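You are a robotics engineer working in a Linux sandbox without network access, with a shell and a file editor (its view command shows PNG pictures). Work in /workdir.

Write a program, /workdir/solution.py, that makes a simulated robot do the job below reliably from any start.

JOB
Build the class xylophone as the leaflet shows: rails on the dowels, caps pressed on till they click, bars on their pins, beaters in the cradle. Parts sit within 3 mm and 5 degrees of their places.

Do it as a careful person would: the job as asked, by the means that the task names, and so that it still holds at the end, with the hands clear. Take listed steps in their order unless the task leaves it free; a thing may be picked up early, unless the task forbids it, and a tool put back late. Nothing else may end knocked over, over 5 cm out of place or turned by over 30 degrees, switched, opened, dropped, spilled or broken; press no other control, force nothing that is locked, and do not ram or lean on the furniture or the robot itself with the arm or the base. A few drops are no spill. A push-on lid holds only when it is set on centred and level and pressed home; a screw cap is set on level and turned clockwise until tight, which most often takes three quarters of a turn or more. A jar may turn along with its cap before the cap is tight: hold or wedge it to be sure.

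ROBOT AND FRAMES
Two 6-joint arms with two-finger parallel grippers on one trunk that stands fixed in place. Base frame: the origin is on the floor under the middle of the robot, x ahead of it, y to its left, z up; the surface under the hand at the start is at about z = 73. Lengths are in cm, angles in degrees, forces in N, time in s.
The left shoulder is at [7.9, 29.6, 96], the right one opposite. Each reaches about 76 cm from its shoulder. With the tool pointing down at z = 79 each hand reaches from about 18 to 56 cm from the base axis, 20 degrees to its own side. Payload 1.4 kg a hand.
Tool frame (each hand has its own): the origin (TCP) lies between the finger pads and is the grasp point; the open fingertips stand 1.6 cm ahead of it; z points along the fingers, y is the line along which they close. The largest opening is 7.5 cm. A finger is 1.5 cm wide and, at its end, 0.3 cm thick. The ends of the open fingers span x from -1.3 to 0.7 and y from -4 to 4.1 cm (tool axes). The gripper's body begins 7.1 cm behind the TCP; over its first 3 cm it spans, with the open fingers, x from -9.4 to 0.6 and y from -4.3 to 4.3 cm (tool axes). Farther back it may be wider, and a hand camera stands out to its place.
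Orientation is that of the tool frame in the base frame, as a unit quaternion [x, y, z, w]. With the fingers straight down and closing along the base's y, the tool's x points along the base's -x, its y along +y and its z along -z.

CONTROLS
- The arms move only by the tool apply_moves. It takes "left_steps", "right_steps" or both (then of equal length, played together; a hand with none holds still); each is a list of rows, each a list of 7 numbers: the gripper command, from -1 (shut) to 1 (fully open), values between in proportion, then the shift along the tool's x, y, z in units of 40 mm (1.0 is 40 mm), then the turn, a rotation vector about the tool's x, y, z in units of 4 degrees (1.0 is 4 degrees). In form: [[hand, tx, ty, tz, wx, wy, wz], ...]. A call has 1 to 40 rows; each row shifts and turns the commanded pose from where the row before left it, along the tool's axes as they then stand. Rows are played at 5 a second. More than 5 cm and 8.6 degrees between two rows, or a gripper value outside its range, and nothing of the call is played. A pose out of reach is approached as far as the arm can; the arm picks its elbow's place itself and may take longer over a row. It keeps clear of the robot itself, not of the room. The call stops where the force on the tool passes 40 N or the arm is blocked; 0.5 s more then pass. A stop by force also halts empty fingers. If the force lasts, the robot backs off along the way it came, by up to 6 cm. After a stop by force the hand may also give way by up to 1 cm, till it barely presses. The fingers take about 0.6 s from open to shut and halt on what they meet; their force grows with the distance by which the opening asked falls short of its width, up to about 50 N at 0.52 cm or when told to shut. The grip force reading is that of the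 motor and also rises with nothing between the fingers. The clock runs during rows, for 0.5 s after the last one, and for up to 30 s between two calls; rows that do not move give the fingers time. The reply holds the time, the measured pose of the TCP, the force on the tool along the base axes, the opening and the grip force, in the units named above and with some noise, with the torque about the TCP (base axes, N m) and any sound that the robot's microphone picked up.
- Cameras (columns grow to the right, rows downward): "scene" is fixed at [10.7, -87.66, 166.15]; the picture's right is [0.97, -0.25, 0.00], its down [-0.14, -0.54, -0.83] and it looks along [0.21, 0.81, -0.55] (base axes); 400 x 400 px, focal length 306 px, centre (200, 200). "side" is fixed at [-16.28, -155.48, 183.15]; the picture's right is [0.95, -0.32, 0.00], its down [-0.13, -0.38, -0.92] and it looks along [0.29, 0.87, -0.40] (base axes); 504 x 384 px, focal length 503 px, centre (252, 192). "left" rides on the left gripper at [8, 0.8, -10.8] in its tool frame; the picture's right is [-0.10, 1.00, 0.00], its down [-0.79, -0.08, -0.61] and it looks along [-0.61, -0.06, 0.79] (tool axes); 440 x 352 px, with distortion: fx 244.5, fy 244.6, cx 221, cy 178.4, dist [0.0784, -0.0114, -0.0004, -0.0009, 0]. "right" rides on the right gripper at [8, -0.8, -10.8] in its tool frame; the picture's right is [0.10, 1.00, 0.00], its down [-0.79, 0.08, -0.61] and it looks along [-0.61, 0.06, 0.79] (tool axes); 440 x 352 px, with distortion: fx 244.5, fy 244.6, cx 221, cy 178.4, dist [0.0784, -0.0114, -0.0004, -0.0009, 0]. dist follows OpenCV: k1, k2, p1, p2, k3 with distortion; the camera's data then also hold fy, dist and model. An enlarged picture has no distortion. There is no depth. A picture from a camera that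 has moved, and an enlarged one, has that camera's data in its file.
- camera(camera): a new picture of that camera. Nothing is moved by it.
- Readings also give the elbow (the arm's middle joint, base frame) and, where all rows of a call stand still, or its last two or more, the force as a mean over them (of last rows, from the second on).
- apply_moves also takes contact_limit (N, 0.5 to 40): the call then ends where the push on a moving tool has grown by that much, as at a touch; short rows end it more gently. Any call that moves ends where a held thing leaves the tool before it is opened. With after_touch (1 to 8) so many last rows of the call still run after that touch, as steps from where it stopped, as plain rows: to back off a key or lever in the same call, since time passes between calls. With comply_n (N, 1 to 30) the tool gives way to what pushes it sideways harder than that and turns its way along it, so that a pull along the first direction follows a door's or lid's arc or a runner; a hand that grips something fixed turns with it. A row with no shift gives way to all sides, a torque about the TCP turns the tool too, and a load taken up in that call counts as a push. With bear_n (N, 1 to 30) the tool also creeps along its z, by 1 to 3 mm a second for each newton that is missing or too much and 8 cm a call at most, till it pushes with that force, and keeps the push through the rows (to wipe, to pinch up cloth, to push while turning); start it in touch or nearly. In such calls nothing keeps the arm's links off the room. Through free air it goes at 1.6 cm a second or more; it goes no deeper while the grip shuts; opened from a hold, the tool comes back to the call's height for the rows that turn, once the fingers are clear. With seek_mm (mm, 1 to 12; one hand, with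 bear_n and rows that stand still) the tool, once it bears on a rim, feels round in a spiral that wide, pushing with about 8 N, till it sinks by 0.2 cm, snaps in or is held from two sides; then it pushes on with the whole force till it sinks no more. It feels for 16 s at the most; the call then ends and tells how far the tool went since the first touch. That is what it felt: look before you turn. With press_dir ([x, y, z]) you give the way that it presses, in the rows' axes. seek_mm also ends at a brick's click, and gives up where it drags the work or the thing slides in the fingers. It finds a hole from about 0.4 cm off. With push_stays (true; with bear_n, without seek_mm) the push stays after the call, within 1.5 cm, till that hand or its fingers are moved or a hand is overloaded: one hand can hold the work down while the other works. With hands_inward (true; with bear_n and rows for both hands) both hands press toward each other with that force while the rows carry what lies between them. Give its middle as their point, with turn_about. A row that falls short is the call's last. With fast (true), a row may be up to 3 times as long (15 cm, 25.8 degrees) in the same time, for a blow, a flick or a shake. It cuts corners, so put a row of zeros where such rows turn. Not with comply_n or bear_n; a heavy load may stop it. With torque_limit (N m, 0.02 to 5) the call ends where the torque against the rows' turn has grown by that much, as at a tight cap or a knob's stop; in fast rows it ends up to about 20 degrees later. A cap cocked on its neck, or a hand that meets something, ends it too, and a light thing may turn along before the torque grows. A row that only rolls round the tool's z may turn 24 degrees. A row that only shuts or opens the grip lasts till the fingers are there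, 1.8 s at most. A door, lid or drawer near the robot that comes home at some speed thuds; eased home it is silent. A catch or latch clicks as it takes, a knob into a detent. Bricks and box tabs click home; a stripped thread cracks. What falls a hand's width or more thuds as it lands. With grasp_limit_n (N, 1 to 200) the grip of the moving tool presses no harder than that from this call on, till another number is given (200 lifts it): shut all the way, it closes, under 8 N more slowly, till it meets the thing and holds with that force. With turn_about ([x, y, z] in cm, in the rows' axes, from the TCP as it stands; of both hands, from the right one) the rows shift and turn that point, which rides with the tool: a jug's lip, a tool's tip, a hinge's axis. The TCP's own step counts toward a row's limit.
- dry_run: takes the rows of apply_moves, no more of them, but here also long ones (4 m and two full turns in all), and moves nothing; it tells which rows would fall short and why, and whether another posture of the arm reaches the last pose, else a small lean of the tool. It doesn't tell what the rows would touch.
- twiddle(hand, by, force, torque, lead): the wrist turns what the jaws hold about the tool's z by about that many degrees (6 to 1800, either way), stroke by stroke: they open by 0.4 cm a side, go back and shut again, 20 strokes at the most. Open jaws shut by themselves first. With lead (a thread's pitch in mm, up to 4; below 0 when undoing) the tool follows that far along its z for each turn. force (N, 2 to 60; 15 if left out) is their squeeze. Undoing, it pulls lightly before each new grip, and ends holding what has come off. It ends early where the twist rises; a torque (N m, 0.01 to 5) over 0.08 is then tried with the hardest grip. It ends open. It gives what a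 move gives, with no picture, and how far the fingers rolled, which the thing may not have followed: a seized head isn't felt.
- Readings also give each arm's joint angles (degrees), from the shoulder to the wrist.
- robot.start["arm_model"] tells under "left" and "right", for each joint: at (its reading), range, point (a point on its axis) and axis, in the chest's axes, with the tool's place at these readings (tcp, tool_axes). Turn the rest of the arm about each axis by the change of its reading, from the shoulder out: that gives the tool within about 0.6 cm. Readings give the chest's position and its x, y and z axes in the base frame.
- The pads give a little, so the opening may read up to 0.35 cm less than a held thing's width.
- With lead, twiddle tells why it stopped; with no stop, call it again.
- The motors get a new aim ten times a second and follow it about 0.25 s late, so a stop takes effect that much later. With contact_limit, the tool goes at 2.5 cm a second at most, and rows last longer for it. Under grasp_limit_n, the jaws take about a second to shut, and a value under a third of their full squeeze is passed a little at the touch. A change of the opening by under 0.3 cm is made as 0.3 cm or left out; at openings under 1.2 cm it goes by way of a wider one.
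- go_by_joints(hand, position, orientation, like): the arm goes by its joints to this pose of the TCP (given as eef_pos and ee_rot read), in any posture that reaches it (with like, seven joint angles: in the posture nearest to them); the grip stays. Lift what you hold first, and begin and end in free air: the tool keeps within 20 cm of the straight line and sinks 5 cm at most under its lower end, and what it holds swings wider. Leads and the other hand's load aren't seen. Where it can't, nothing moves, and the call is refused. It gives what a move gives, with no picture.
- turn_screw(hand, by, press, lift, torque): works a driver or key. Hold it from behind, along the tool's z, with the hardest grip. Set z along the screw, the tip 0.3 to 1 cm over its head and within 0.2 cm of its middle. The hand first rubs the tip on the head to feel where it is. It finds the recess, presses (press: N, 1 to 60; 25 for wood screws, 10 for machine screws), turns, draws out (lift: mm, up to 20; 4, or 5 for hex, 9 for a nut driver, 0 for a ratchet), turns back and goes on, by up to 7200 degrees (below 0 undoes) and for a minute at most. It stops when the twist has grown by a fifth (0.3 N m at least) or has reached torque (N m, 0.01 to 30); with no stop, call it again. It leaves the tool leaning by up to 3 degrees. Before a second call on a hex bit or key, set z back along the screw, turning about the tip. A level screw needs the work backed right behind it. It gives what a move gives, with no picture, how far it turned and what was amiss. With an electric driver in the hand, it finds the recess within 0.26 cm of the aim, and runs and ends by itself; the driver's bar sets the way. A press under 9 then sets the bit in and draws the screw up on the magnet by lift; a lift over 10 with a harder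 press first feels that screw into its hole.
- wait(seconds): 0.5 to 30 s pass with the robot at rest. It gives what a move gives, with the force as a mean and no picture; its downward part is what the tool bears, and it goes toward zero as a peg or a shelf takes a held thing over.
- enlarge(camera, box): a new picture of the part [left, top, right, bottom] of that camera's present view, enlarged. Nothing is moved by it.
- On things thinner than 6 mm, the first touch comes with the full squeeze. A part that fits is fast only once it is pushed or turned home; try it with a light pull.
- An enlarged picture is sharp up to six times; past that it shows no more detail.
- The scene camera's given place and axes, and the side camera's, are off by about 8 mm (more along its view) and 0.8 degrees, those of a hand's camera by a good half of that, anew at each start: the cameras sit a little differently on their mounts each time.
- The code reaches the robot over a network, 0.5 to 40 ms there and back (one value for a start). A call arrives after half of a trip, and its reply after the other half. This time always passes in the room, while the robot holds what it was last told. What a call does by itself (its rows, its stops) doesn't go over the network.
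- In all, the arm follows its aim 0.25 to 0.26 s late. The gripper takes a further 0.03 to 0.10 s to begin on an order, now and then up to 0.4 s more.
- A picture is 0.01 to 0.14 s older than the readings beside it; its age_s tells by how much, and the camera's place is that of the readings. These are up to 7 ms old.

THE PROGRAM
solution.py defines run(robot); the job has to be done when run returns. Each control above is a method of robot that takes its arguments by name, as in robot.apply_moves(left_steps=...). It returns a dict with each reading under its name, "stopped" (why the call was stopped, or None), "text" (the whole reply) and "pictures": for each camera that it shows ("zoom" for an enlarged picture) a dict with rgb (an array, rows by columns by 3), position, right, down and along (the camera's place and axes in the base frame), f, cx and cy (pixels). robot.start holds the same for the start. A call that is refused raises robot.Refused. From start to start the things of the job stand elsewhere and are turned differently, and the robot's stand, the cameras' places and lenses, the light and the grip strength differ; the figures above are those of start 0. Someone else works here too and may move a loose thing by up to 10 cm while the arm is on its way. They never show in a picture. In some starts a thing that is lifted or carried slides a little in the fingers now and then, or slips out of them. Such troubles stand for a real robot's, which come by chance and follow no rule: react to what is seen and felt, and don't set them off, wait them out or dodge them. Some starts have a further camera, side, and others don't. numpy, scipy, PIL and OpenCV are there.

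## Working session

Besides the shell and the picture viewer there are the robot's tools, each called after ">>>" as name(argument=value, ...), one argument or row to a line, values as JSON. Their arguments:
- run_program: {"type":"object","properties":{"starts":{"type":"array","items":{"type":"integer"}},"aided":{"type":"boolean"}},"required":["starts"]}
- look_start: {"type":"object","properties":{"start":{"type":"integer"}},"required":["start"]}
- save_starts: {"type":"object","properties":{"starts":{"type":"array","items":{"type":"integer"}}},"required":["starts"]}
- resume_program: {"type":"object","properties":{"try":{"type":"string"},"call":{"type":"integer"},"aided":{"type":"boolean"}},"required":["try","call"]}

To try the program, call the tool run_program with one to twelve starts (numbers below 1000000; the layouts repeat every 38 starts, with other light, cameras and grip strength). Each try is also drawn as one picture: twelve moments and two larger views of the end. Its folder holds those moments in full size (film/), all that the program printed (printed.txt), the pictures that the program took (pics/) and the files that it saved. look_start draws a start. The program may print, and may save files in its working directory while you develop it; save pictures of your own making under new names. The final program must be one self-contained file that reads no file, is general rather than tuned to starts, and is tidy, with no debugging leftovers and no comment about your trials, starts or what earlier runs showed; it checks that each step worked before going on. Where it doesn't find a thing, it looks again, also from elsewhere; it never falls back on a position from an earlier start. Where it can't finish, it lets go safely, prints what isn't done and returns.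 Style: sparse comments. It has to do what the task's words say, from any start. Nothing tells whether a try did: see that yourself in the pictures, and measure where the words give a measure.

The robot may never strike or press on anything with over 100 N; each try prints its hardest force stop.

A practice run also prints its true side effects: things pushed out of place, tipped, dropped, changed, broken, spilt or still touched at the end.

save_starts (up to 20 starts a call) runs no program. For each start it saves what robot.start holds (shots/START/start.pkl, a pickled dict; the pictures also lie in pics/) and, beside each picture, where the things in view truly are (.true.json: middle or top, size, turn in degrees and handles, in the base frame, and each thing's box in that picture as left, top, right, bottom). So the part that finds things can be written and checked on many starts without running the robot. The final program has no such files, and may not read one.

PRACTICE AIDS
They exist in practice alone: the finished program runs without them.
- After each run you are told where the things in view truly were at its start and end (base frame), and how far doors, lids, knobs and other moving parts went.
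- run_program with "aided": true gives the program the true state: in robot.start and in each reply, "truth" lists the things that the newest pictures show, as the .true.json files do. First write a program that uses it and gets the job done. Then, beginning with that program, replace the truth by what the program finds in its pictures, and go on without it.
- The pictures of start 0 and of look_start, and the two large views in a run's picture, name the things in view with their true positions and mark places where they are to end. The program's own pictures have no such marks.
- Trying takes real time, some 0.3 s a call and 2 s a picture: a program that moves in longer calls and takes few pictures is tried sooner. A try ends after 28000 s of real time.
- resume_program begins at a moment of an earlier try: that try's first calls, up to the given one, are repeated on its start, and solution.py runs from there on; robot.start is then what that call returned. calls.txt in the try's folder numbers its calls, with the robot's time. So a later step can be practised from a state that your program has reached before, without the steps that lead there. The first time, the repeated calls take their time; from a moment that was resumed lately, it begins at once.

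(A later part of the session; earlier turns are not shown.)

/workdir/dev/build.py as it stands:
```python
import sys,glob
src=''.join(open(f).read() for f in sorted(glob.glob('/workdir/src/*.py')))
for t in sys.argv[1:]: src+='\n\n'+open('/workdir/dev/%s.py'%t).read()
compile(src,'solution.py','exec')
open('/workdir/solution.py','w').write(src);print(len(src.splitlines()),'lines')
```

>>> run_program(
  starts=[615,649,650,651,652,654,655,656,657,658,659,660],
)

```text
start 615: the program ran to its end; ended at 1121 s after 1038 calls; force stops 0; side effects: none; picture: runs/042_start615/film.png
truly, at the start (base frame, cm): pinned felt rail middle [35.3, -6.0, 75.7], turned -90.0 degrees; pinned felt rail middle [39.3, -6.0, 75.7], turned -90.0 degrees; red note bar middle [56.7, -31.6, 74.7], turned -90.0 degrees; orange note bar middle [56.7, 24.5, 74.7], turned -90.0 degrees; yellow note bar middle [56.7, -41.4, 74.7], turned -90.0 degrees; green note bar middle [56.7, 14.7, 74.7], turned -90.0 degrees; teal note bar middle [58.4, -27.2, 74.7], turned -87.0 degrees; blue note bar middle [56.7, 29.4, 74.7], turned -90.0 degrees; purple note bar middle [56.7, -36.5, 74.7], turned -90.0 degrees; pink note bar middle [56.7, 19.6, 74.7], turned -90.0 degrees; xylophone beater middle [54.9, 34.2, 76.1], turned 91.0 degrees; xylophone beater middle [54.8, -46.2, 76.1], turned 91.0 degrees; black dowel cap middle [41.4, 19.3, 75.0], turned -45.0 degrees; black dowel cap middle [36.9, 20.1, 75.0], turned -86.0 degrees; black dowel cap middle [32.2, -21.6, 73.8], turned -80.0 degrees; black dowel cap middle [40.8, -41.4, 75.0], turned 67.0 degrees
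truly, at the end (base frame, cm): pinned felt rail middle [54.1, -5.9, 79.7], turned -87.0 degrees; pinned felt rail middle [62.1, -6.0, 79.7], turned -94.0 degrees; red note bar middle [58.2, 5.3, 80.2], turned 89.0 degrees; orange note bar middle [58.3, 2.1, 80.2], turned -92.0 degrees; yellow note bar middle [58.2, -1.1, 80.2], turned -91.0 degrees; green note bar middle [58.2, -4.3, 80.2], turned -92.0 degrees; teal note bar middle [58.2, -7.4, 80.2], turned -90.0 degrees; blue note bar middle [58.2, -10.6, 80.2], turned 89.0 degrees; purple note bar middle [58.2, -13.8, 80.2], turned -90.0 degrees; pink note bar middle [58.3, -17.1, 80.2], turned -90.0 degrees; xylophone beater middle [47.9, -7.0, 76.9], turned 0.0 degrees; xylophone beater middle [44.8, -6.9, 76.9], turned 0.0 degrees; black dowel cap middle [53.2, 9.7, 80.2], turned -89.0 degrees; black dowel cap middle [63.1, 9.6, 80.2], turned -116.0 degrees
rai@54 rai@102 cap@147 [192 stopped in row 5 (left hand): arm was blocked;] cap@195 cap@241 cap@288 [302 fingers don't get down around cap] red@347 set0 ora@424 yel@466 gre@513 tea@561 blu@626 set0 pur@715 pin@776 set0 bea@863 bea@908 set2 | looks 6 real 1178

start 649: the program ran to its end; ended at 1014 s after 925 calls; force stops 0; side effects: none; picture: runs/042_start649/film.png
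truly, at the start (base frame, cm): pinned felt rail middle [25.3, -6.0, 75.7], turned -90.0 degrees; pinned felt rail middle [29.3, -6.0, 75.7], turned -90.0 degrees; red note bar middle [38.3, -30.6, 74.7], turned 90.0 degrees; orange note bar middle [46.7, 24.5, 74.7], turned -90.0 degrees; yellow note bar middle [47.1, -39.3, 74.7], turned -110.0 degrees; green note bar middle [46.7, 14.7, 74.7], turned -90.0 degrees; teal note bar middle [46.7, -26.7, 74.7], turned -90.0 degrees; blue note bar middle [46.7, 29.4, 74.7], turned -90.0 degrees; purple note bar middle [30.7, -41.3, 74.7], turned -6.0 degrees; pink note bar middle [46.7, 19.6, 74.7], turned -90.0 degrees; xylophone beater middle [44.9, 34.2, 76.1], turned 91.0 degrees; xylophone beater middle [44.8, -46.2, 76.1], turned 91.0 degrees; black dowel cap middle [29.1, 27.0, 75.0], turned 144.0 degrees; black dowel cap middle [37.7, 29.4, 75.0], turned -103.0 degrees; black dowel cap middle [34.7, -38.6, 75.0], turned -180.0 degrees; xylophone work board middle [39.6, -6.0, 74.8], turned -90.0 degrees
truly, at the end (base frame, cm): pinned felt rail middle [44.0, -5.9, 79.7], turned -86.0 degrees; pinned felt rail middle [52.0, -6.0, 79.7], turned -94.0 degrees; red note bar middle [48.1, 5.3, 80.2], turned 89.0 degrees; orange note bar middle [48.2, 2.2, 80.2], turned -90.0 degrees; yellow note bar middle [48.1, -1.1, 80.2], turned -91.0 degrees; green note bar middle [48.2, -4.2, 80.2], turned -90.0 degrees; teal note bar middle [48.1, -7.4, 80.2], turned -90.0 degrees; blue note bar middle [48.1, -10.6, 80.2], turned 90.0 degrees; purple note bar middle [48.2, -13.8, 80.2], turned 90.0 degrees; pink note bar middle [48.1, -17.2, 80.2], turned 90.0 degrees; xylophone beater middle [38.0, -6.8, 76.9], turned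 0.0 degrees; xylophone beater middle [34.6, -7.0, 76.9], turned 180.0 degrees; black dowel cap middle [43.1, 9.7, 80.2], turned -157.0 degrees; black dowel cap middle [53.1, 9.6, 80.2], turned -107.0 degrees; black dowel cap middle [45.0, -21.7, 80.2], turned -85.0 degrees; black power lead middle [61.1, -44.2, 73.3]
rai@56 rai@96 cap@147 cap@194 cap@242 cap@287 red@335 ora@381 [388 orange bar has moved] yel@451 gre@496 tea@541 blu@586 set0 pur@659 pin@702 set0 bea@779 bea@823 | looks 6 real 1074

start 650: the program ran to its end; ended at 957 s after 895 calls; force stops 0; side effects: none; picture: runs/042_start650/film.png
truly, at the start (base frame, cm): pinned felt rail middle [25.3, -11.0, 75.7], turned -90.0 degrees; pinned felt rail middle [29.5, -6.5, 75.7], turned -91.0 degrees; red note bar middle [46.7, -36.6, 74.7], turned -90.0 degrees; orange note bar middle [37.4, 18.6, 74.7], turned 91.0 degrees; yellow note bar middle [51.1, -46.4, 74.7], turned -91.0 degrees; green note bar middle [46.7, 9.7, 74.7], turned -90.0 degrees; teal note bar middle [46.7, -31.7, 74.7], turned -90.0 degrees; blue note bar middle [46.7, 24.4, 74.7], turned -90.0 degrees; purple note bar middle [29.8, -42.2, 74.7], turned -111.0 degrees; pink note bar middle [46.7, 14.6, 74.7], turned -90.0 degrees; xylophone beater middle [44.9, 29.2, 76.1], turned 91.0 degrees; xylophone beater middle [44.8, -51.2, 76.1], turned 91.0 degrees; black dowel cap middle [24.7, 15.4, 75.0], turned -40.0 degrees; black dowel cap middle [36.9, 25.6, 75.0], turned -146.0 degrees; black dowel cap middle [26.8, -32.9, 75.0], turned -61.0 degrees; black dowel cap middle [30.3, -48.1, 75.0], turned -44.0 degrees
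truly, at the end (base frame, cm): pinned felt rail middle [44.1, -10.9, 79.7], turned -87.0 degrees; pinned felt rail middle [52.1, -11.0, 79.7], turned -94.0 degrees; red note bar middle [48.3, 0.3, 80.2], turned -90.0 degrees; orange note bar middle [48.2, -2.8, 80.2], turned 90.0 degrees; yellow note bar middle [48.2, -6.1, 80.2], turned -92.0 degrees; green note bar middle [48.2, -9.2, 80.2], turned -90.0 degrees; teal note bar middle [48.1, -12.4, 80.2], turned -90.0 degrees; blue note bar middle [48.1, -15.6, 80.2], turned -90.0 degrees; purple note bar middle [48.0, -18.8, 80.2], turned -90.0 degrees; pink note bar middle [48.1, -22.2, 80.2], turned -90.0 degrees; xylophone beater middle [37.8, -12.0, 76.9], turned 0.0 degrees; xylophone beater middle [34.7, -12.0, 76.9], turned 0.0 degrees; black dowel cap middle [43.2, 4.7, 80.2], turned 42.0 degrees; black dowel cap middle [53.1, 4.6, 80.2], turned 112.0 degrees; black power plug middle [59.0, -38.0, 73.6], turned 0.0 degrees; black power lead middle [61.1, -49.2, 73.3]
rai@54 rai@98 cap@144 cap@190 cap@244 cap@292 red@341 ora@386 yel@431 gre@477 tea@520 blu@564 set0 pur@637 pin@679 set0 bea@752 bea@797 | looks 6 real 1069

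start 651: the program ran to its end; ended at 1089 s after 991 calls; force stops 0; side effects: none; picture: runs/042_start651/film.png
truly, at the start (base frame, cm): pinned felt rail middle [25.3, 4.0, 75.7], turned -90.0 degrees; pinned felt rail middle [29.3, 4.0, 75.7], turned -90.0 degrees; red note bar middle [46.7, -21.6, 74.7], turned -90.0 degrees; orange note bar middle [46.7, 34.5, 74.7], turned -90.0 degrees; yellow note bar middle [46.7, -31.4, 74.7], turned -90.0 degrees; green note bar middle [46.7, 24.7, 74.7], turned -90.0 degrees; teal note bar middle [41.8, -16.2, 74.7], turned -93.0 degrees; blue note bar middle [46.7, 39.4, 74.7], turned -90.0 degrees; purple note bar middle [46.7, -26.5, 74.7], turned -90.0 degrees; pink note bar middle [26.6, 35.1, 74.7], turned -96.0 degrees; xylophone beater middle [44.9, 44.2, 76.1], turned 91.0 degrees; xylophone beater middle [44.9, -36.2, 76.1], turned 91.0 degrees; black dowel cap middle [37.1, 30.8, 75.0], turned 127.0 degrees; black dowel cap middle [32.1, 42.8, 75.0], turned -177.0 degrees; black dowel cap middle [29.2, -30.6, 75.0], turned -4.0 degrees; black dowel cap middle [34.4, -27.3, 75.0], turned -3.0 degrees
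truly, at the end (base frame, cm): pinned felt rail middle [44.2, 4.1, 79.7], turned -87.0 degrees; pinned felt rail middle [52.2, 4.1, 79.7], turned -94.0 degrees; red note bar middle [48.3, 15.4, 80.2], turned 90.0 degrees; orange note bar middle [48.3, 12.1, 80.2], turned -92.0 degrees; yellow note bar middle [48.2, 9.0, 80.2], turned -90.0 degrees; green note bar middle [48.2, 5.8, 80.2], turned -90.0 degrees; teal note bar middle [48.3, 2.6, 80.2], turned -90.0 degrees; blue note bar middle [48.2, -0.5, 80.2], turned -90.0 degrees; purple note bar middle [48.2, -3.7, 80.2], turned -90.0 degrees; pink note bar middle [48.3, -7.1, 80.2], turned 90.0 degrees; xylophone beater middle [37.8, 2.9, 76.9], turned 0.0 degrees; xylophone beater middle [34.7, 3.1, 76.9], turned 0.0 degrees; black dowel cap middle [43.1, 19.7, 80.2], turned 6.0 degrees; black dowel cap middle [53.1, 19.7, 80.2], turned 152.0 degrees; purple patch lead middle [61.1, 43.0, 73.3]; purple jack plug middle [59.0, 32.2, 73.6], turned -180.0 degrees
rai@55 set0 rai@128 cap@169 cap@217 cap@266 cap@317 red@367 set0 ora@457 yel@501 gre@544 tea@587 blu@633 pur@679 pin@741 set0 bea@815 bea@861 set2 | looks 6 real 1196

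start 652: the program ran to its end; ended at 1122 s after 1042 calls; force stops 0; side effects: none; picture: runs/042_start652/film.png
truly, at the start (base frame, cm): pinned felt rail middle [25.3, 4.0, 75.7], turned -90.0 degrees; pinned felt rail middle [29.3, 4.0, 75.7], turned -90.0 degrees; red note bar middle [46.7, -21.6, 74.7], turned -90.0 degrees; orange note bar middle [46.7, 34.5, 74.7], turned -90.0 degrees; yellow note bar middle [46.7, -31.4, 74.7], turned -90.0 degrees; green note bar middle [46.7, 24.7, 74.7], turned -90.0 degrees; teal note bar middle [46.7, -16.7, 74.7], turned -90.0 degrees; blue note bar middle [46.7, 39.4, 74.7], turned -90.0 degrees; purple note bar middle [46.7, -26.5, 74.7], turned -90.0 degrees; pink note bar middle [46.7, 29.6, 74.7], turned -90.0 degrees; xylophone beater middle [44.9, 44.2, 76.1], turned 91.0 degrees; xylophone beater middle [44.8, -36.2, 76.1], turned 91.0 degrees; black dowel cap middle [29.7, 26.1, 75.0], turned 5.0 degrees; black dowel cap middle [23.4, -16.3, 75.0], turned 7.0 degrees; black dowel cap middle [33.6, -30.4, 75.0], turned 11.0 degrees; xylophone work board middle [39.6, 4.0, 74.8], turned -90.0 degrees
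truly, at the end (base frame, cm): pinned felt rail middle [44.0, 4.0, 79.7], turned -87.0 degrees; pinned felt rail middle [52.0, 4.0, 79.7], turned -94.0 degrees; red note bar middle [48.2, 15.3, 80.2], turned 90.0 degrees; orange note bar middle [48.1, 12.0, 80.2], turned -92.0 degrees; yellow note bar middle [48.0, 9.0, 80.2], turned -90.0 degrees; green note bar middle [48.1, 5.7, 80.2], turned -91.0 degrees; teal note bar middle [48.0, 2.5, 80.2], turned -90.0 degrees; blue note bar middle [48.1, -0.6, 80.2], turned -90.0 degrees; purple note bar middle [48.1, -3.9, 80.2], turned -90.0 degrees; pink note bar middle [48.1, -7.3, 80.2], turned -90.0 degrees; xylophone beater middle [37.7, 3.0, 76.9], turned 0.0 degrees; xylophone beater middle [34.6, 2.9, 76.9], turned 0.0 degrees; black dowel cap middle [53.1, 19.6, 80.2], turned -29.0 degrees; purple patch lead middle [61.1, 43.0, 73.3]; purple jack plug middle [59.0, 32.2, 73.6], turned 180.0 degrees; black power lead middle [61.1, -34.2, 73.3]
rai@53 set0 rai@129 cap@207 cap@252 cap@295 cap@347 red@394 set0 ora@468 yel@527 gre@574 tea@620 blu@676 pur@735 pin@778 bea@822 bea@863 set2 OFF beater bea@996 | looks 6 real 1211

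start 654: the program ran to its end; ended at 1042 s after 955 calls; force stops 0; side effects: none; picture: runs/042_start654/film.png
truly, at the start (base frame, cm): pinned felt rail middle [25.3, -1.0, 75.7], turned -90.0 degrees; pinned felt rail middle [29.3, -1.0, 75.7], turned -90.0 degrees; red note bar middle [46.7, -26.6, 74.7], turned -90.0 degrees; orange note bar middle [46.7, 29.5, 74.7], turned -90.0 degrees; yellow note bar middle [46.7, -36.4, 74.7], turned -90.0 degrees; green note bar middle [46.7, 19.7, 74.7], turned -90.0 degrees; teal note bar middle [46.7, -21.7, 74.7], turned -90.0 degrees; blue note bar middle [46.7, 34.4, 74.7], turned -90.0 degrees; purple note bar middle [46.7, -31.5, 74.7], turned -90.0 degrees; pink note bar middle [29.0, 23.1, 74.7], turned -30.0 degrees; xylophone beater middle [44.9, 39.2, 76.1], turned 91.0 degrees; xylophone beater middle [44.8, -41.2, 76.1], turned 91.0 degrees; black dowel cap middle [21.5, 6.4, 73.8], turned 99.0 degrees; black dowel cap middle [22.2, -18.6, 73.8], turned 75.0 degrees; black dowel cap middle [28.8, -27.0, 75.0], turned 66.0 degrees; xylophone work board middle [39.6, -1.0, 74.8], turned -90.0 degrees
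truly, at the end (base frame, cm): pinned felt rail middle [44.1, -0.9, 79.7], turned -86.0 degrees; pinned felt rail middle [52.1, -1.0, 79.7], turned -94.0 degrees; red note bar middle [48.1, 10.3, 80.2], turned -90.0 degrees; orange note bar middle [48.2, 7.1, 80.2], turned -90.0 degrees; yellow note bar middle [48.2, 3.9, 80.2], turned -90.0 degrees; green note bar middle [48.2, 0.7, 80.2], turned -91.0 degrees; teal note bar middle [48.1, -2.5, 80.2], turned -90.0 degrees; blue note bar middle [48.2, -5.6, 80.2], turned -90.0 degrees; purple note bar middle [48.2, -8.8, 80.2], turned -90.0 degrees; pink note bar middle [48.2, -12.1, 80.2], turned -90.0 degrees; xylophone beater middle [37.9, -2.1, 76.9], turned 0.0 degrees; xylophone beater middle [34.6, -2.0, 76.9], turned 0.0 degrees; black power lead middle [61.1, -39.2, 73.3]; purple patch lead middle [61.1, 38.0, 73.3]; black power plug middle [59.0, -28.0, 73.6], turned 0.0 degrees; purple jack plug middle [59.0, 27.2, 73.6], turned 180.0 degrees
rai@54 set0 rai@123 cap@169 cap@220 cap@280 cap@328 [374 cap isn't seated] red@423 ora@465 yel@508 gre@551 tea@612 blu@655 pur@699 pin@742 bea@782 bea@825 set2 | looks 6 real 1164

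start 655: the program ran to its end; ended at 1112 s after 1015 calls; force stops 0; side effects: none; picture: runs/042_start655/film.png
truly, at the start (base frame, cm): pinned felt rail middle [30.3, -6.0, 75.7], turned -90.0 degrees; pinned felt rail middle [34.3, -6.0, 75.7], turned -90.0 degrees; red note bar middle [51.7, -31.6, 74.7], turned -90.0 degrees; orange note bar middle [51.7, 24.5, 74.7], turned -90.0 degrees; yellow note bar middle [51.7, -41.4, 74.7], turned -90.0 degrees; green note bar middle [51.7, 14.7, 74.7], turned -90.0 degrees; teal note bar middle [51.7, -26.7, 74.7], turned -90.0 degrees; blue note bar middle [51.7, 29.4, 74.7], turned -90.0 degrees; purple note bar middle [51.7, -36.5, 74.7], turned -90.0 degrees; pink note bar middle [51.7, 19.6, 74.7], turned -90.0 degrees; xylophone beater middle [49.9, 34.2, 76.1], turned 91.0 degrees; xylophone beater middle [49.8, -46.2, 76.1], turned 91.0 degrees; black dowel cap middle [41.6, 29.9, 75.0], turned -52.0 degrees; black dowel cap middle [42.4, 20.0, 75.0], turned -72.0 degrees; black dowel cap middle [40.4, -34.6, 75.0], turned -43.0 degrees; black dowel cap middle [35.0, -41.8, 75.0], turned 180.0 degrees
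truly, at the end (base frame, cm): pinned felt rail middle [49.0, -5.9, 79.7], turned -86.0 degrees; pinned felt rail middle [57.0, -6.0, 79.7], turned -94.0 degrees; red note bar middle [52.9, 5.3, 80.2], turned -90.0 degrees; orange note bar middle [53.2, 2.1, 80.2], turned -90.0 degrees; yellow note bar middle [52.9, -1.1, 80.2], turned -92.0 degrees; green note bar middle [53.1, -4.2, 80.2], turned -90.0 degrees; teal note bar middle [53.1, -7.4, 80.2], turned -90.0 degrees; blue note bar middle [53.1, -10.6, 80.2], turned 90.0 degrees; purple note bar middle [53.2, -13.9, 80.2], turned -90.0 degrees; pink note bar middle [52.9, -17.3, 80.2], turned 90.0 degrees; xylophone beater middle [42.7, -6.9, 76.9], turned 0.0 degrees; xylophone beater middle [39.5, -6.9, 76.9], turned 0.0 degrees; black dowel cap middle [58.0, 9.6, 80.2], turned -72.0 degrees; black dowel cap middle [48.1, 9.7, 80.2], turned -58.0 degrees; black power lead middle [66.1, -44.2, 73.3]
rai@52 rai@95 cap@143 cap@188 cap@237 cap@296 red@346 ora@388 yel@445 gre@487 tea@531 blu@591 set0 pur@665 pin@724 set0 bea@797 [846 beater isn't seated] bea@889 set2 | looks 6 real 1195

start 656: the program ran to its end; ended at 921 s after 868 calls; force stops 0; side effects: none; picture: runs/042_start656/film.png
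truly, at the start (base frame, cm): pinned felt rail middle [20.3, -1.0, 75.7], turned -90.0 degrees; pinned felt rail middle [24.3, -1.0, 75.7], turned -90.0 degrees; red note bar middle [41.7, -26.6, 74.7], turned -90.0 degrees; orange note bar middle [41.7, 29.5, 74.7], turned -90.0 degrees; yellow note bar middle [41.7, -36.4, 74.7], turned -90.0 degrees; green note bar middle [41.7, 19.7, 74.7], turned -90.0 degrees; teal note bar middle [41.7, -21.7, 74.7], turned -90.0 degrees; blue note bar middle [41.7, 34.4, 74.7], turned -90.0 degrees; purple note bar middle [41.7, -31.5, 74.7], turned -90.0 degrees; pink note bar middle [41.7, 24.6, 74.7], turned -90.0 degrees; xylophone beater middle [39.9, 39.2, 76.1], turned 91.0 degrees; xylophone beater middle [39.9, -41.2, 76.1], turned 91.0 degrees; black dowel cap middle [30.3, 33.5, 75.0], turned 170.0 degrees; black dowel cap middle [24.9, -35.8, 75.0], turned 33.0 degrees; black dowel cap middle [31.0, -36.8, 75.0], turned -164.0 degrees; xylophone work board middle [34.6, -1.0, 74.8], turned -90.0 degrees
truly, at the end (base frame, cm): pinned felt rail middle [47.1, -0.9, 79.7], turned -94.0 degrees; pinned felt rail middle [39.1, -0.9, 79.7], turned -87.0 degrees; red note bar middle [43.1, 10.4, 80.2], turned -90.0 degrees; orange note bar middle [43.2, 7.2, 80.2], turned -90.0 degrees; yellow note bar middle [43.1, 4.0, 80.2], turned -90.0 degrees; green note bar middle [43.2, 0.8, 80.2], turned -90.0 degrees; teal note bar middle [43.0, -2.4, 80.2], turned -90.0 degrees; blue note bar middle [43.0, -5.6, 80.2], turned -90.0 degrees; purple note bar middle [43.0, -8.8, 80.2], turned -90.0 degrees; pink note bar middle [43.0, -12.1, 80.2], turned -90.0 degrees; xylophone beater middle [32.9, -2.1, 76.9],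 turned 0.0 degrees; xylophone beater middle [29.7, -2.0, 76.9], turned 0.0 degrees; black dowel cap middle [48.1, 14.7, 80.2], turned -155.0 degrees; black dowel cap middle [40.1, -16.6, 80.2], turned 31.0 degrees; black dowel cap middle [46.1, -16.6, 80.2], turned -100.0 degrees; black power lead middle [56.1, -39.1, 73.3]
rai@55 rai@102 cap@145 cap@189 cap@236 cap@289 red@338 ora@382 yel@426 gre@470 tea@516 blu@562 pur@605 pin@650 bea@694 bea@737 set2 lose beater | looks 7 real 991

start 657: the program ran to its end; ended at 984 s after 875 calls; force stops 0; side effects: none; picture: runs/042_start657/film.png
truly, at the start (base frame, cm): pinned felt rail middle [30.3, -1.0, 75.7], turned -90.0 degrees; pinned felt rail middle [34.3, -1.0, 75.7], turned -90.0 degrees; red note bar middle [51.7, -26.6, 74.7], turned -90.0 degrees; orange note bar middle [51.7, 29.5, 74.7], turned -90.0 degrees; yellow note bar middle [51.7, -36.4, 74.7], turned -90.0 degrees; green note bar middle [51.7, 19.7, 74.7], turned -90.0 degrees; teal note bar middle [51.7, -21.7, 74.7], turned -90.0 degrees; blue note bar middle [51.7, 34.4, 74.7], turned -90.0 degrees; purple note bar middle [51.7, -31.5, 74.7], turned -90.0 degrees; pink note bar middle [39.0, 23.3, 74.7], turned 165.0 degrees; xylophone beater middle [49.9, 39.2, 76.1], turned 91.0 degrees; xylophone beater middle [49.8, -41.2, 76.1], turned 91.0 degrees; black dowel cap middle [27.2, -3.1, 73.8], turned -178.0 degrees; black dowel cap middle [33.1, 32.9, 75.0], turned 3.0 degrees; black dowel cap middle [35.8, -31.8, 75.0], turned 87.0 degrees; black dowel cap middle [28.5, -25.9, 75.0], turned -168.0 degrees
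truly, at the end (base frame, cm): pinned felt rail middle [49.1, -1.0, 79.7], turned -87.0 degrees; pinned felt rail middle [57.1, -1.0, 79.7], turned -94.0 degrees; red note bar middle [53.2, 10.3, 80.2], turned 90.0 degrees; orange note bar middle [53.2, 7.0, 80.2], turned -91.0 degrees; yellow note bar middle [53.1, 3.8, 80.2], turned -92.0 degrees; green note bar middle [53.2, 0.7, 80.2], turned -90.0 degrees; teal note bar middle [53.1, -2.5, 80.2], turned -91.0 degrees; blue note bar middle [53.2, -5.7, 80.2], turned -90.0 degrees; purple note bar middle [53.3, -9.0, 80.2], turned -92.0 degrees; pink note bar middle [53.1, -12.2, 80.2], turned 91.0 degrees; xylophone beater middle [43.0, -2.0, 76.9], turned 0.0 degrees; xylophone beater middle [39.8, -1.9, 76.9], turned 180.0 degrees; black dowel cap middle [48.2, 14.7, 80.2], turned 78.0 degrees; black dowel cap middle [58.1, 14.7, 80.2], turned -105.0 degrees; black dowel cap middle [50.1, -16.7, 80.2], turned 90.0 degrees; black dowel cap middle [56.1, -16.7, 80.2], turned 101.0 degrees
rai@53 rai@97 cap@147 cap@193 cap@240 cap@290 red@338 set0 ora@410 yel@457 gre@502 tea@547 blu@592 pur@636 pin@683 bea@727 bea@774 | looks 6 real 1068

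start 658: the program ran to its end; ended at 1102 s after 996 calls; force stops 0; side effects: none; picture: runs/042_start658/film.png
truly, at the start (base frame, cm): pinned felt rail middle [25.3, -1.0, 75.7], turned -90.0 degrees; pinned felt rail middle [29.1, 13.9, 75.7], turned -89.0 degrees; red note bar middle [46.7, -26.6, 74.7], turned -90.0 degrees; orange note bar middle [46.7, 29.5, 74.7], turned -90.0 degrees; yellow note bar middle [46.7, -36.4, 74.7], turned -90.0 degrees; green note bar middle [46.7, 19.7, 74.7], turned -90.0 degrees; teal note bar middle [46.7, -21.7, 74.7], turned -90.0 degrees; blue note bar middle [46.7, 34.4, 74.7], turned -90.0 degrees; purple note bar middle [32.1, -32.0, 74.7], turned -95.0 degrees; pink note bar middle [46.7, 24.6, 74.7], turned -90.0 degrees; xylophone beater middle [44.9, 39.2, 76.1], turned 91.0 degrees; xylophone beater middle [44.8, -41.2, 76.1], turned 91.0 degrees; black dowel cap middle [31.9, 37.5, 75.0], turned -96.0 degrees; black dowel cap middle [31.5, -27.0, 75.0], turned -114.0 degrees; xylophone work board middle [39.6, -1.0, 74.8], turned -90.0 degrees; xylophone sound box middle [43.9, -1.0, 77.3], turned -90.0 degrees
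truly, at the end (base frame, cm): pinned felt rail middle [44.1, -0.9, 79.7], turned -87.0 degrees; pinned felt rail middle [52.1, -0.9, 79.7], turned -94.0 degrees; red note bar middle [48.2, 10.4, 80.2], turned -90.0 degrees; orange note bar middle [48.2, 7.2, 80.2], turned -90.0 degrees; yellow note bar middle [48.1, 4.0, 80.2], turned -90.0 degrees; green note bar middle [48.1, 0.8, 80.2], turned -90.0 degrees; teal note bar middle [48.1, -2.4, 80.2], turned -90.0 degrees; blue note bar middle [48.2, -5.6, 80.2], turned -90.0 degrees; purple note bar middle [48.1, -8.8, 80.2], turned -90.0 degrees; pink note bar middle [48.2, -12.1, 80.2], turned 90.0 degrees; xylophone beater middle [38.0, -2.0, 76.9], turned 0.0 degrees; xylophone beater middle [34.8, -1.9, 76.9], turned 0.0 degrees; black dowel cap middle [53.1, 14.7, 80.2], turned -89.0 degrees; black dowel cap middle [45.0, -16.7, 80.2], turned 59.0 degrees; black power lead middle [61.1, -39.2, 73.3]; purple patch lead middle [61.1, 38.0, 73.3]
rai@53 set0 rai@126 cap@168 cap@273 cap@318 cap@388 red@435 ora@477 yel@521 gre@566 tea@613 blu@659 pur@703 pin@750 set0 bea@825 bea@869 set2 | looks 6 real 1158

start 659: the program ran to its end; ended at 1385 s after 1126 calls; force stops 0; side effects: none; picture: runs/042_start659/film.png
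truly, at the start (base frame, cm): pinned felt rail middle [19.7, -16.4, 73.4], turned -90.0 degrees; pinned felt rail middle [27.5, -5.0, 75.7], turned -95.0 degrees; red note bar middle [46.7, -36.6, 74.7], turned -90.0 degrees; orange note bar middle [46.7, 19.5, 74.7], turned -90.0 degrees; yellow note bar middle [46.7, -46.4, 74.7], turned -90.0 degrees; green note bar middle [46.7, 9.7, 74.7], turned -90.0 degrees; teal note bar middle [30.2, -44.4, 74.7], turned 89.0 degrees; blue note bar middle [46.7, 24.4, 74.7], turned -90.0 degrees; purple note bar middle [46.7, -41.5, 74.7], turned -90.0 degrees; pink note bar middle [46.7, 14.6, 74.7], turned -90.0 degrees; xylophone beater middle [44.9, 29.2, 76.1], turned 91.0 degrees; xylophone beater middle [44.8, -51.2, 76.1], turned 91.0 degrees; black dowel cap middle [32.1, 20.6, 75.0], turned -45.0 degrees; black dowel cap middle [31.2, 24.5, 75.0], turned 10.0 degrees; black dowel cap middle [29.0, -31.5, 75.0], turned 54.0 degrees; black dowel cap middle [29.5, -35.7, 75.0], turned 66.0 degrees
truly, at the end (base frame, cm): pinned felt rail middle [44.1, -10.9, 79.7], turned 94.0 degrees; pinned felt rail middle [52.1, -10.9, 79.7], turned -94.0 degrees; red note bar middle [48.2, 0.4, 80.2], turned -90.0 degrees; orange note bar middle [48.3, -2.8, 80.2], turned -90.0 degrees; yellow note bar middle [48.1, -6.1, 80.2], turned -91.0 degrees; green note bar middle [48.2, -9.2, 80.2], turned -90.0 degrees; teal note bar middle [48.2, -12.4, 80.2], turned 90.0 degrees; blue note bar middle [48.3, -15.6, 80.2], turned -90.0 degrees; purple note bar middle [48.2, -18.8, 80.2], turned -90.0 degrees; pink note bar middle [48.2, -22.2, 80.2], turned -90.0 degrees; xylophone beater middle [38.0, -12.1, 76.9], turned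 0.0 degrees; xylophone beater middle [34.6, -12.0, 76.9], turned 0.0 degrees; black dowel cap middle [53.1, 4.7, 80.2], turned 41.0 degrees; black dowel cap middle [43.1, 4.7, 80.2], turned 56.0 degrees; black power plug middle [59.0, -38.0, 73.6], turned 0.0 degrees; black power lead middle [61.1, -49.2, 73.3]
rai@138 rai@182 set130 lose rail [230 rail has moved] set90 lose rail set35 lose rail cap@352 cap@393 cap@443 cap@488 red@536 ora@582 yel@628 gre@672 tea@714 blu@761 set0 pur@862 pin@907 set0 bea@983 bea@1029 | looks 26 real 1378

start 660: the program ran to its end; ended at 1137 s after 1012 calls; force stops 0; side effects: none; picture: runs/042_start660/film.png
truly, at the start (base frame, cm): pinned felt rail middle [35.3, -6.0, 75.7], turned -90.0 degrees; pinned felt rail middle [39.3, -6.0, 75.7], turned -90.0 degrees; red note bar middle [56.1, -32.3, 74.7], turned 85.0 degrees; orange note bar middle [56.7, 24.5, 74.7], turned -90.0 degrees; yellow note bar middle [56.7, -41.4, 74.7], turned -90.0 degrees; green note bar middle [56.7, 14.7, 74.7], turned -90.0 degrees; teal note bar middle [56.7, -26.7, 74.7], turned -90.0 degrees; blue note bar middle [56.7, 29.4, 74.7], turned -90.0 degrees; purple note bar middle [37.2, -36.9, 74.7], turned 19.0 degrees; pink note bar middle [56.7, 19.6, 74.7], turned -90.0 degrees; xylophone beater middle [54.9, 34.2, 76.1], turned 91.0 degrees; xylophone beater middle [54.8, -46.2, 76.1], turned 91.0 degrees; black dowel cap middle [46.0, 15.3, 75.0], turned 109.0 degrees; black dowel cap middle [39.2, 23.6, 75.0], turned 115.0 degrees; black dowel cap middle [44.4, -37.9, 75.0], turned -35.0 degrees; black dowel cap middle [64.3, -50.2, 73.8], turned 153.0 degrees
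truly, at the end (base frame, cm): pinned felt rail middle [54.1, -5.9, 79.7], turned -87.0 degrees; pinned felt rail middle [62.1, -5.9, 79.7], turned -94.0 degrees; red note bar middle [58.2, 5.4, 80.2], turned 90.0 degrees; orange note bar middle [58.3, 2.1, 80.2], turned -91.0 degrees; yellow note bar middle [58.1, -1.1, 80.2], turned -91.0 degrees; green note bar middle [58.2, -4.2, 80.2], turned -90.0 degrees; teal note bar middle [58.1, -7.4, 80.2], turned -90.0 degrees; blue note bar middle [58.2, -10.6, 80.2], turned -90.0 degrees; purple note bar middle [58.2, -13.8, 80.2], turned 90.0 degrees; pink note bar middle [58.1, -17.2, 80.2], turned -90.0 degrees; xylophone beater middle [47.9, -6.9, 76.9], turned 0.0 degrees; xylophone beater middle [44.8, -6.9, 76.9], turned 180.0 degrees; black dowel cap middle [53.2, 9.7, 80.2], turned -171.0 degrees; black dowel cap middle [63.1, 9.7, 80.2], turned 96.0 degrees; black dowel cap middle [61.2, -21.7, 80.2], turned 32.0 degrees; black dowel cap middle [55.1, -21.7, 80.2], turned 170.0 degrees
rai@59 [75 stopped in row 5 (right hand): held thing left] lose rail rai@127 cap@172 [223 stopped in row 5 (left hand): arm was blocked;] cap@226 cap@290 cap@362 red@408 ora@451 yel@494 gre@538 tea@584 blu@633 set0 pur@719 pin@762 set0 bea@833 bea@880 set2 | looks 7 real 1225
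```

```bash
cd /workdir && awk -F'[][ ]' '$2>=344 && $2<=423' runs/042_start654/log.txt | cut -c1-125 | grep -v "reg \|step z 8[2-9]"; echo; awk -F'[][ ]' '$2>=828 && $2<=848' runs/042_start655/log.txt | cut -c1-125 | grep -v "reg "
```

```text
[344 406]   see lying cap 1 [0.6]  [ 0.07 -0.03 -0.01] [ 0.06 -0.05  0.  ] box [-21.55 -17.63  -1.2 ] tilt 0.1 
[345 408]   fingers 0.00 -> 1.47
[346 410] PUT cap [  1.2  -15.7    5.15]
[351 417]   see held cap 1 [0.98] [-0.    0.16  0.  ] [ 1.38  0.04 -0.  ] box [  0.99 -15.63   8.16] tilt 1.3
[357 421]   see held cap 1 [0.95] [-0.    0.02  0.02] [ 0.55  0.01 -0.  ] box [  1.09 -15.57   6.7 ] tilt 0.9
[366 426]   see held cap 1 [0.95] [0.   0.   0.01] [ 0.26  0.01 -0.  ] box [  1.15 -15.59   5.53] tilt 1.5
[367 428]      bear [ -0.  -0. -10.] [ 44.05 -17.82  82.08] F [ 2.15 -0.83  8.36] gap 1.47 
[368 430]      bear [ -0.  -0. -16.] [ 43.94 -17.87  81.92] F [ 1.33 -1.34 14.35] gap 1.47 
[369 431]      bear [ -0.  -0. -21.] [ 43.91 -17.93  81.77] F [ 1.77 -2.37 18.44] gap 1.47 
[370 433]      bear [ -0.  -0. -25.] [ 43.8  -18.01  81.61] F [ 0.4  -2.72 21.54] gap 1.47 
[371 434]      bear [ -0.  -0. -29.] [ 43.65 -18.12  81.38] F [-0.02 -3.62 24.55] gap 1.47 
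[372 436]      bear [-0. -0. -0.] [ 44.07 -18.06  82.25] F [-2.95 -1.01  2.71] gap 1.47 
[373 437]   fingers 1.97 -> 1.97
[374 439] TROUBLE the cap isn't seated
[374 439] PICK cap right at [ 44.2  -17.7   79.35] up [0. 0. 1.] pitch 10 yaw 15 cost 0.1 open 1.6+1.5 to [ 44.2  -17.7   79.
[376 447]   fingers 3.06 -> 3.07
[380 449]   see lying cap 1 [0.83]  [-0.04  0.02  0.05] [-0.02  0.03  0.  ] box [  1.16 -15.67   5.2 ] tilt 0.0 
[384 453]      step z 81.84 [-0.16 -0.07 -0.04] [ 0.37  0.38 -0.11] F [1. 0. 2.] | aim [-0.09  1.    1.47 -1.6  -0.2  -0.31] 
[385 454]      step z 81.37 [-0.08 -0.05 -0.01] [ 0.36  0.41 -0.13] F [-4. -1.  1.] | aim [-0.09  1.43  0.16 -1.14 -0.2  -0.0
[388 455]   see lying cap 1 [0.82]  [-0.05 -0.01  0.08] [-0.02  0.05 -0.  ] box [  1.11 -15.68   5.28] tilt 0.1 
[389 456]   fingers 0.00 -> 1.46
[390 458] PUT cap [  1.2  -15.7    5.15]
[395 461]   see held cap 1 [0.93] [-0.   -0.01  0.05] [-0.07  0.26 -0.  ] box [  1.22 -15.73   8.23] tilt 0.2
[404 467]   see held cap 1 [0.78, 0.81, 0.8] [-0.02 -0.    0.01] [-0.02  0.13  0.  ] box [  1.06 -15.68   6.71] tilt 0.8
[407 469]      step z 81.97 [-0.03 -0.04  0.2 ] [ 0.13 -0.02 -0.11] F [0. 0. 3.] | aim [-0.09  1.19  0.24 -0.92  0.11  0.07] 
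[408 470]      step z 81.97 [-0.03 -0.04  0.2 ] [ 0.13 -0.02 -0.11] F [-1.  0.  3.] | aim [-0.09  1.02  0.24 -0.61  0.11  0.0
[409 471]      step z 81.97 [-0.04 -0.04  0.2 ] [ 0.13 -0.01 -0.11] F [0. 0. 3.] | aim [-0.09  1.02  0.24 -0.61  0.11  0.07] 
[410 472]      bear [-0. -0. -3.] [ 43.95 -17.76  81.92] F [3.14 1.17 2.16] gap 1.46 
[411 474]      bear [-0. -0. -6.] [ 43.88 -17.78  81.29] F [-1.66 -0.51  2.09] gap 1.46 
[412 475]      step z 81.33 [-0.05 -0.03  0.1 ] [ 0.21  0.02 -0.1 ] F [-0. -0.  0.] | aim [-0.09  0.16  0.24 -0.65  0.4   0.0
[415 476]   see held cap 1 [0.91] [-0.02 -0.01  0.02] [-0.02  0.24  0.  ] box [  1.14 -15.65   5.26] tilt 0.3
[416 478]      bear [ -0.  -0. -10.] [ 43.88 -17.71  81.1 ] F [-1.5  -0.33  8.33] gap 1.46 
[417 479]      bear [ -0.  -0. -16.] [ 43.85 -17.72  80.97] F [-0.97 -0.15 15.19] gap 1.46 
[418 480]      bear [ -0.  -0. -21.] [ 43.82 -17.73  80.84] F [ 0.76  0.08 20.15] gap 1.46 
[419 482]      bear [ -0.  -0. -25.] [ 43.75 -17.74  80.73] F [ 0.28 -0.11 23.95] gap 1.46 
[420 484]    REPLY {'heard': 'snap'}
[420 484]      bear [ -0.  -0. -29.] [ 43.63 -17.8   80.45] F [-0.18 -0.27 26.66] gap 1.46 CLICK
[421 485]      bear [-0. -0. -0.] [ 43.97 -17.69  81.14] F [2.08 0.54 3.76] gap 1.46 CLICK
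[422 487]   fingers 1.96 -> 1.96
[423 489] PICK red right at [ 45.82 -27.5   74.2 ] up [-0.  0.  1.] pitch 25 yaw 0 cost 3.0 open 2.5+1.5 to [47.24  9.2  79.6

[829 903]   see held beater 1 [0.99] [-0.  0.  0.] [-0.03 -0.    0.  ] box [-6.07  0.01  4.34] tilt 10.0
[830 904]      step z 79.43 [ 0.13 -0.12  0.25] [ 0.22 -0.57  0.05] F [ 2. -1.  2.] | aim [-0.09  0.12  1.33 -1.96 -0.61 -0.0
[831 905]      step z 79.05 [ 0.02 -0.06 -0.03] [ 0.16 -0.42 -0.01] F [-3.  2.  1.] | aim [-0.09  0.12  1.09 -1.1   0.39 -0.0
[832 906]      step z 79.04 [ 0.06 -0.1   0.32] [ 0.03 -0.53  0.05] F [ 1. -1.  1.] | aim [-0.09  0.93  0.03 -0.18  0.04 -0.0
[833 906]      step z 78.83 [-0.01 -0.01  0.11] [ 0.18 -0.42 -0.  ] F [ 1. -0.  1.] | aim [-0.09  1.08  0.03 -0.18  0.04 -0.0
[834 907]      step z 78.26 [-0.1   0.09 -0.14] [ 0.54 -0.06 -0.01] F [-4.  6.  1.] | aim [-0.09  1.21  0.03 -0.92  0.04 -0.0
[835 908]      step z 78.08 [ 0.11 -0.11  0.18] [ 0.1  -0.53  0.08] F [ 2. -2.  1.] | aim [-0.09  1.15  0.03 -1.23  0.04 -0.0
[836 908]      step z 78.08 [ 0.11 -0.11  0.18] [ 0.08 -0.55  0.07] F [ 4. -4.  2.] | aim [-0.09  0.12  0.64 -0.18  0.04 -0.0
[837 909]      step z 78.07 [ 0.1  -0.11  0.17] [ 0.09 -0.54  0.07] F [0. 0. 2.] | aim [-0.09  0.12  0.63 -0.18  0.04 -0.01] 
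[840 910]   see held beater 1 [0.98] [ 0.    0.   -0.02] [-0.04 -0.    0.02] box [-5.91 -0.13  2.86] tilt 10.5
[841 912]   fingers 1.45 -> 1.46
[843 915]   fingers 4.50 -> 4.54
[846 916]   see lying beater 1 [0.95]  [-0.09 -0.24  0.04] [-0.08 -0.    0.08] box [-6.07 -0.24  2.69] tilt 0.1 
[846 916] TROUBLE the beater isn't seated
[847 917]   fingers 5.04 -> 5.04
[848 920] PICK beater right at [41.93 -5.74 76.89] up [ 0. -0.  1.] pitch 10 yaw 90 cost 0.2 open 1.1+1.5 to [42.02 -5.5  76.
```

```bash
cd /workdir && python3 dev/build.py && cp solution.py tmp/final_d.py && wc solution.py && awk 'length>120' solution.py | wc -l && grep -n "open(\|imwrite\|pickle\|truth\|dbg\|DBG\|log(" solution.py | head -20; python3 -m pyflakes solution.py 2>&1 | head; ls runs | tail -15
```

```text
1944 lines
  1944  13300 100566 solution.py
0
306:    r, g, b = np.moveaxis(np.log(np.asarray(rgb, np.float32) + 14), -1, 0)
532:    light = np.log(np.maximum(rgb[..., 0], 0.8 * rgb[..., 1:].max(-1)) + 14.0) - 0.4 * np.log(rgb[..., 2] + 14.0)
539:        found |= (np.sort(ring, 0)[:4].mean(0) - disc > 0.22) & (np.abs(np.log(radii / radius)) < 0.2)
1493:                    contrast = np.log(light / dark).max() * (1.5 if part.kind == "pink" else 1)
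python3.13: No module named pyflakes
041_start635
041_start640
041_start642
042_start615
042_start649
042_start650
042_start651
042_start652
042_start654
042_start655
042_start656
042_start657
042_start658
042_start659
042_start660
```

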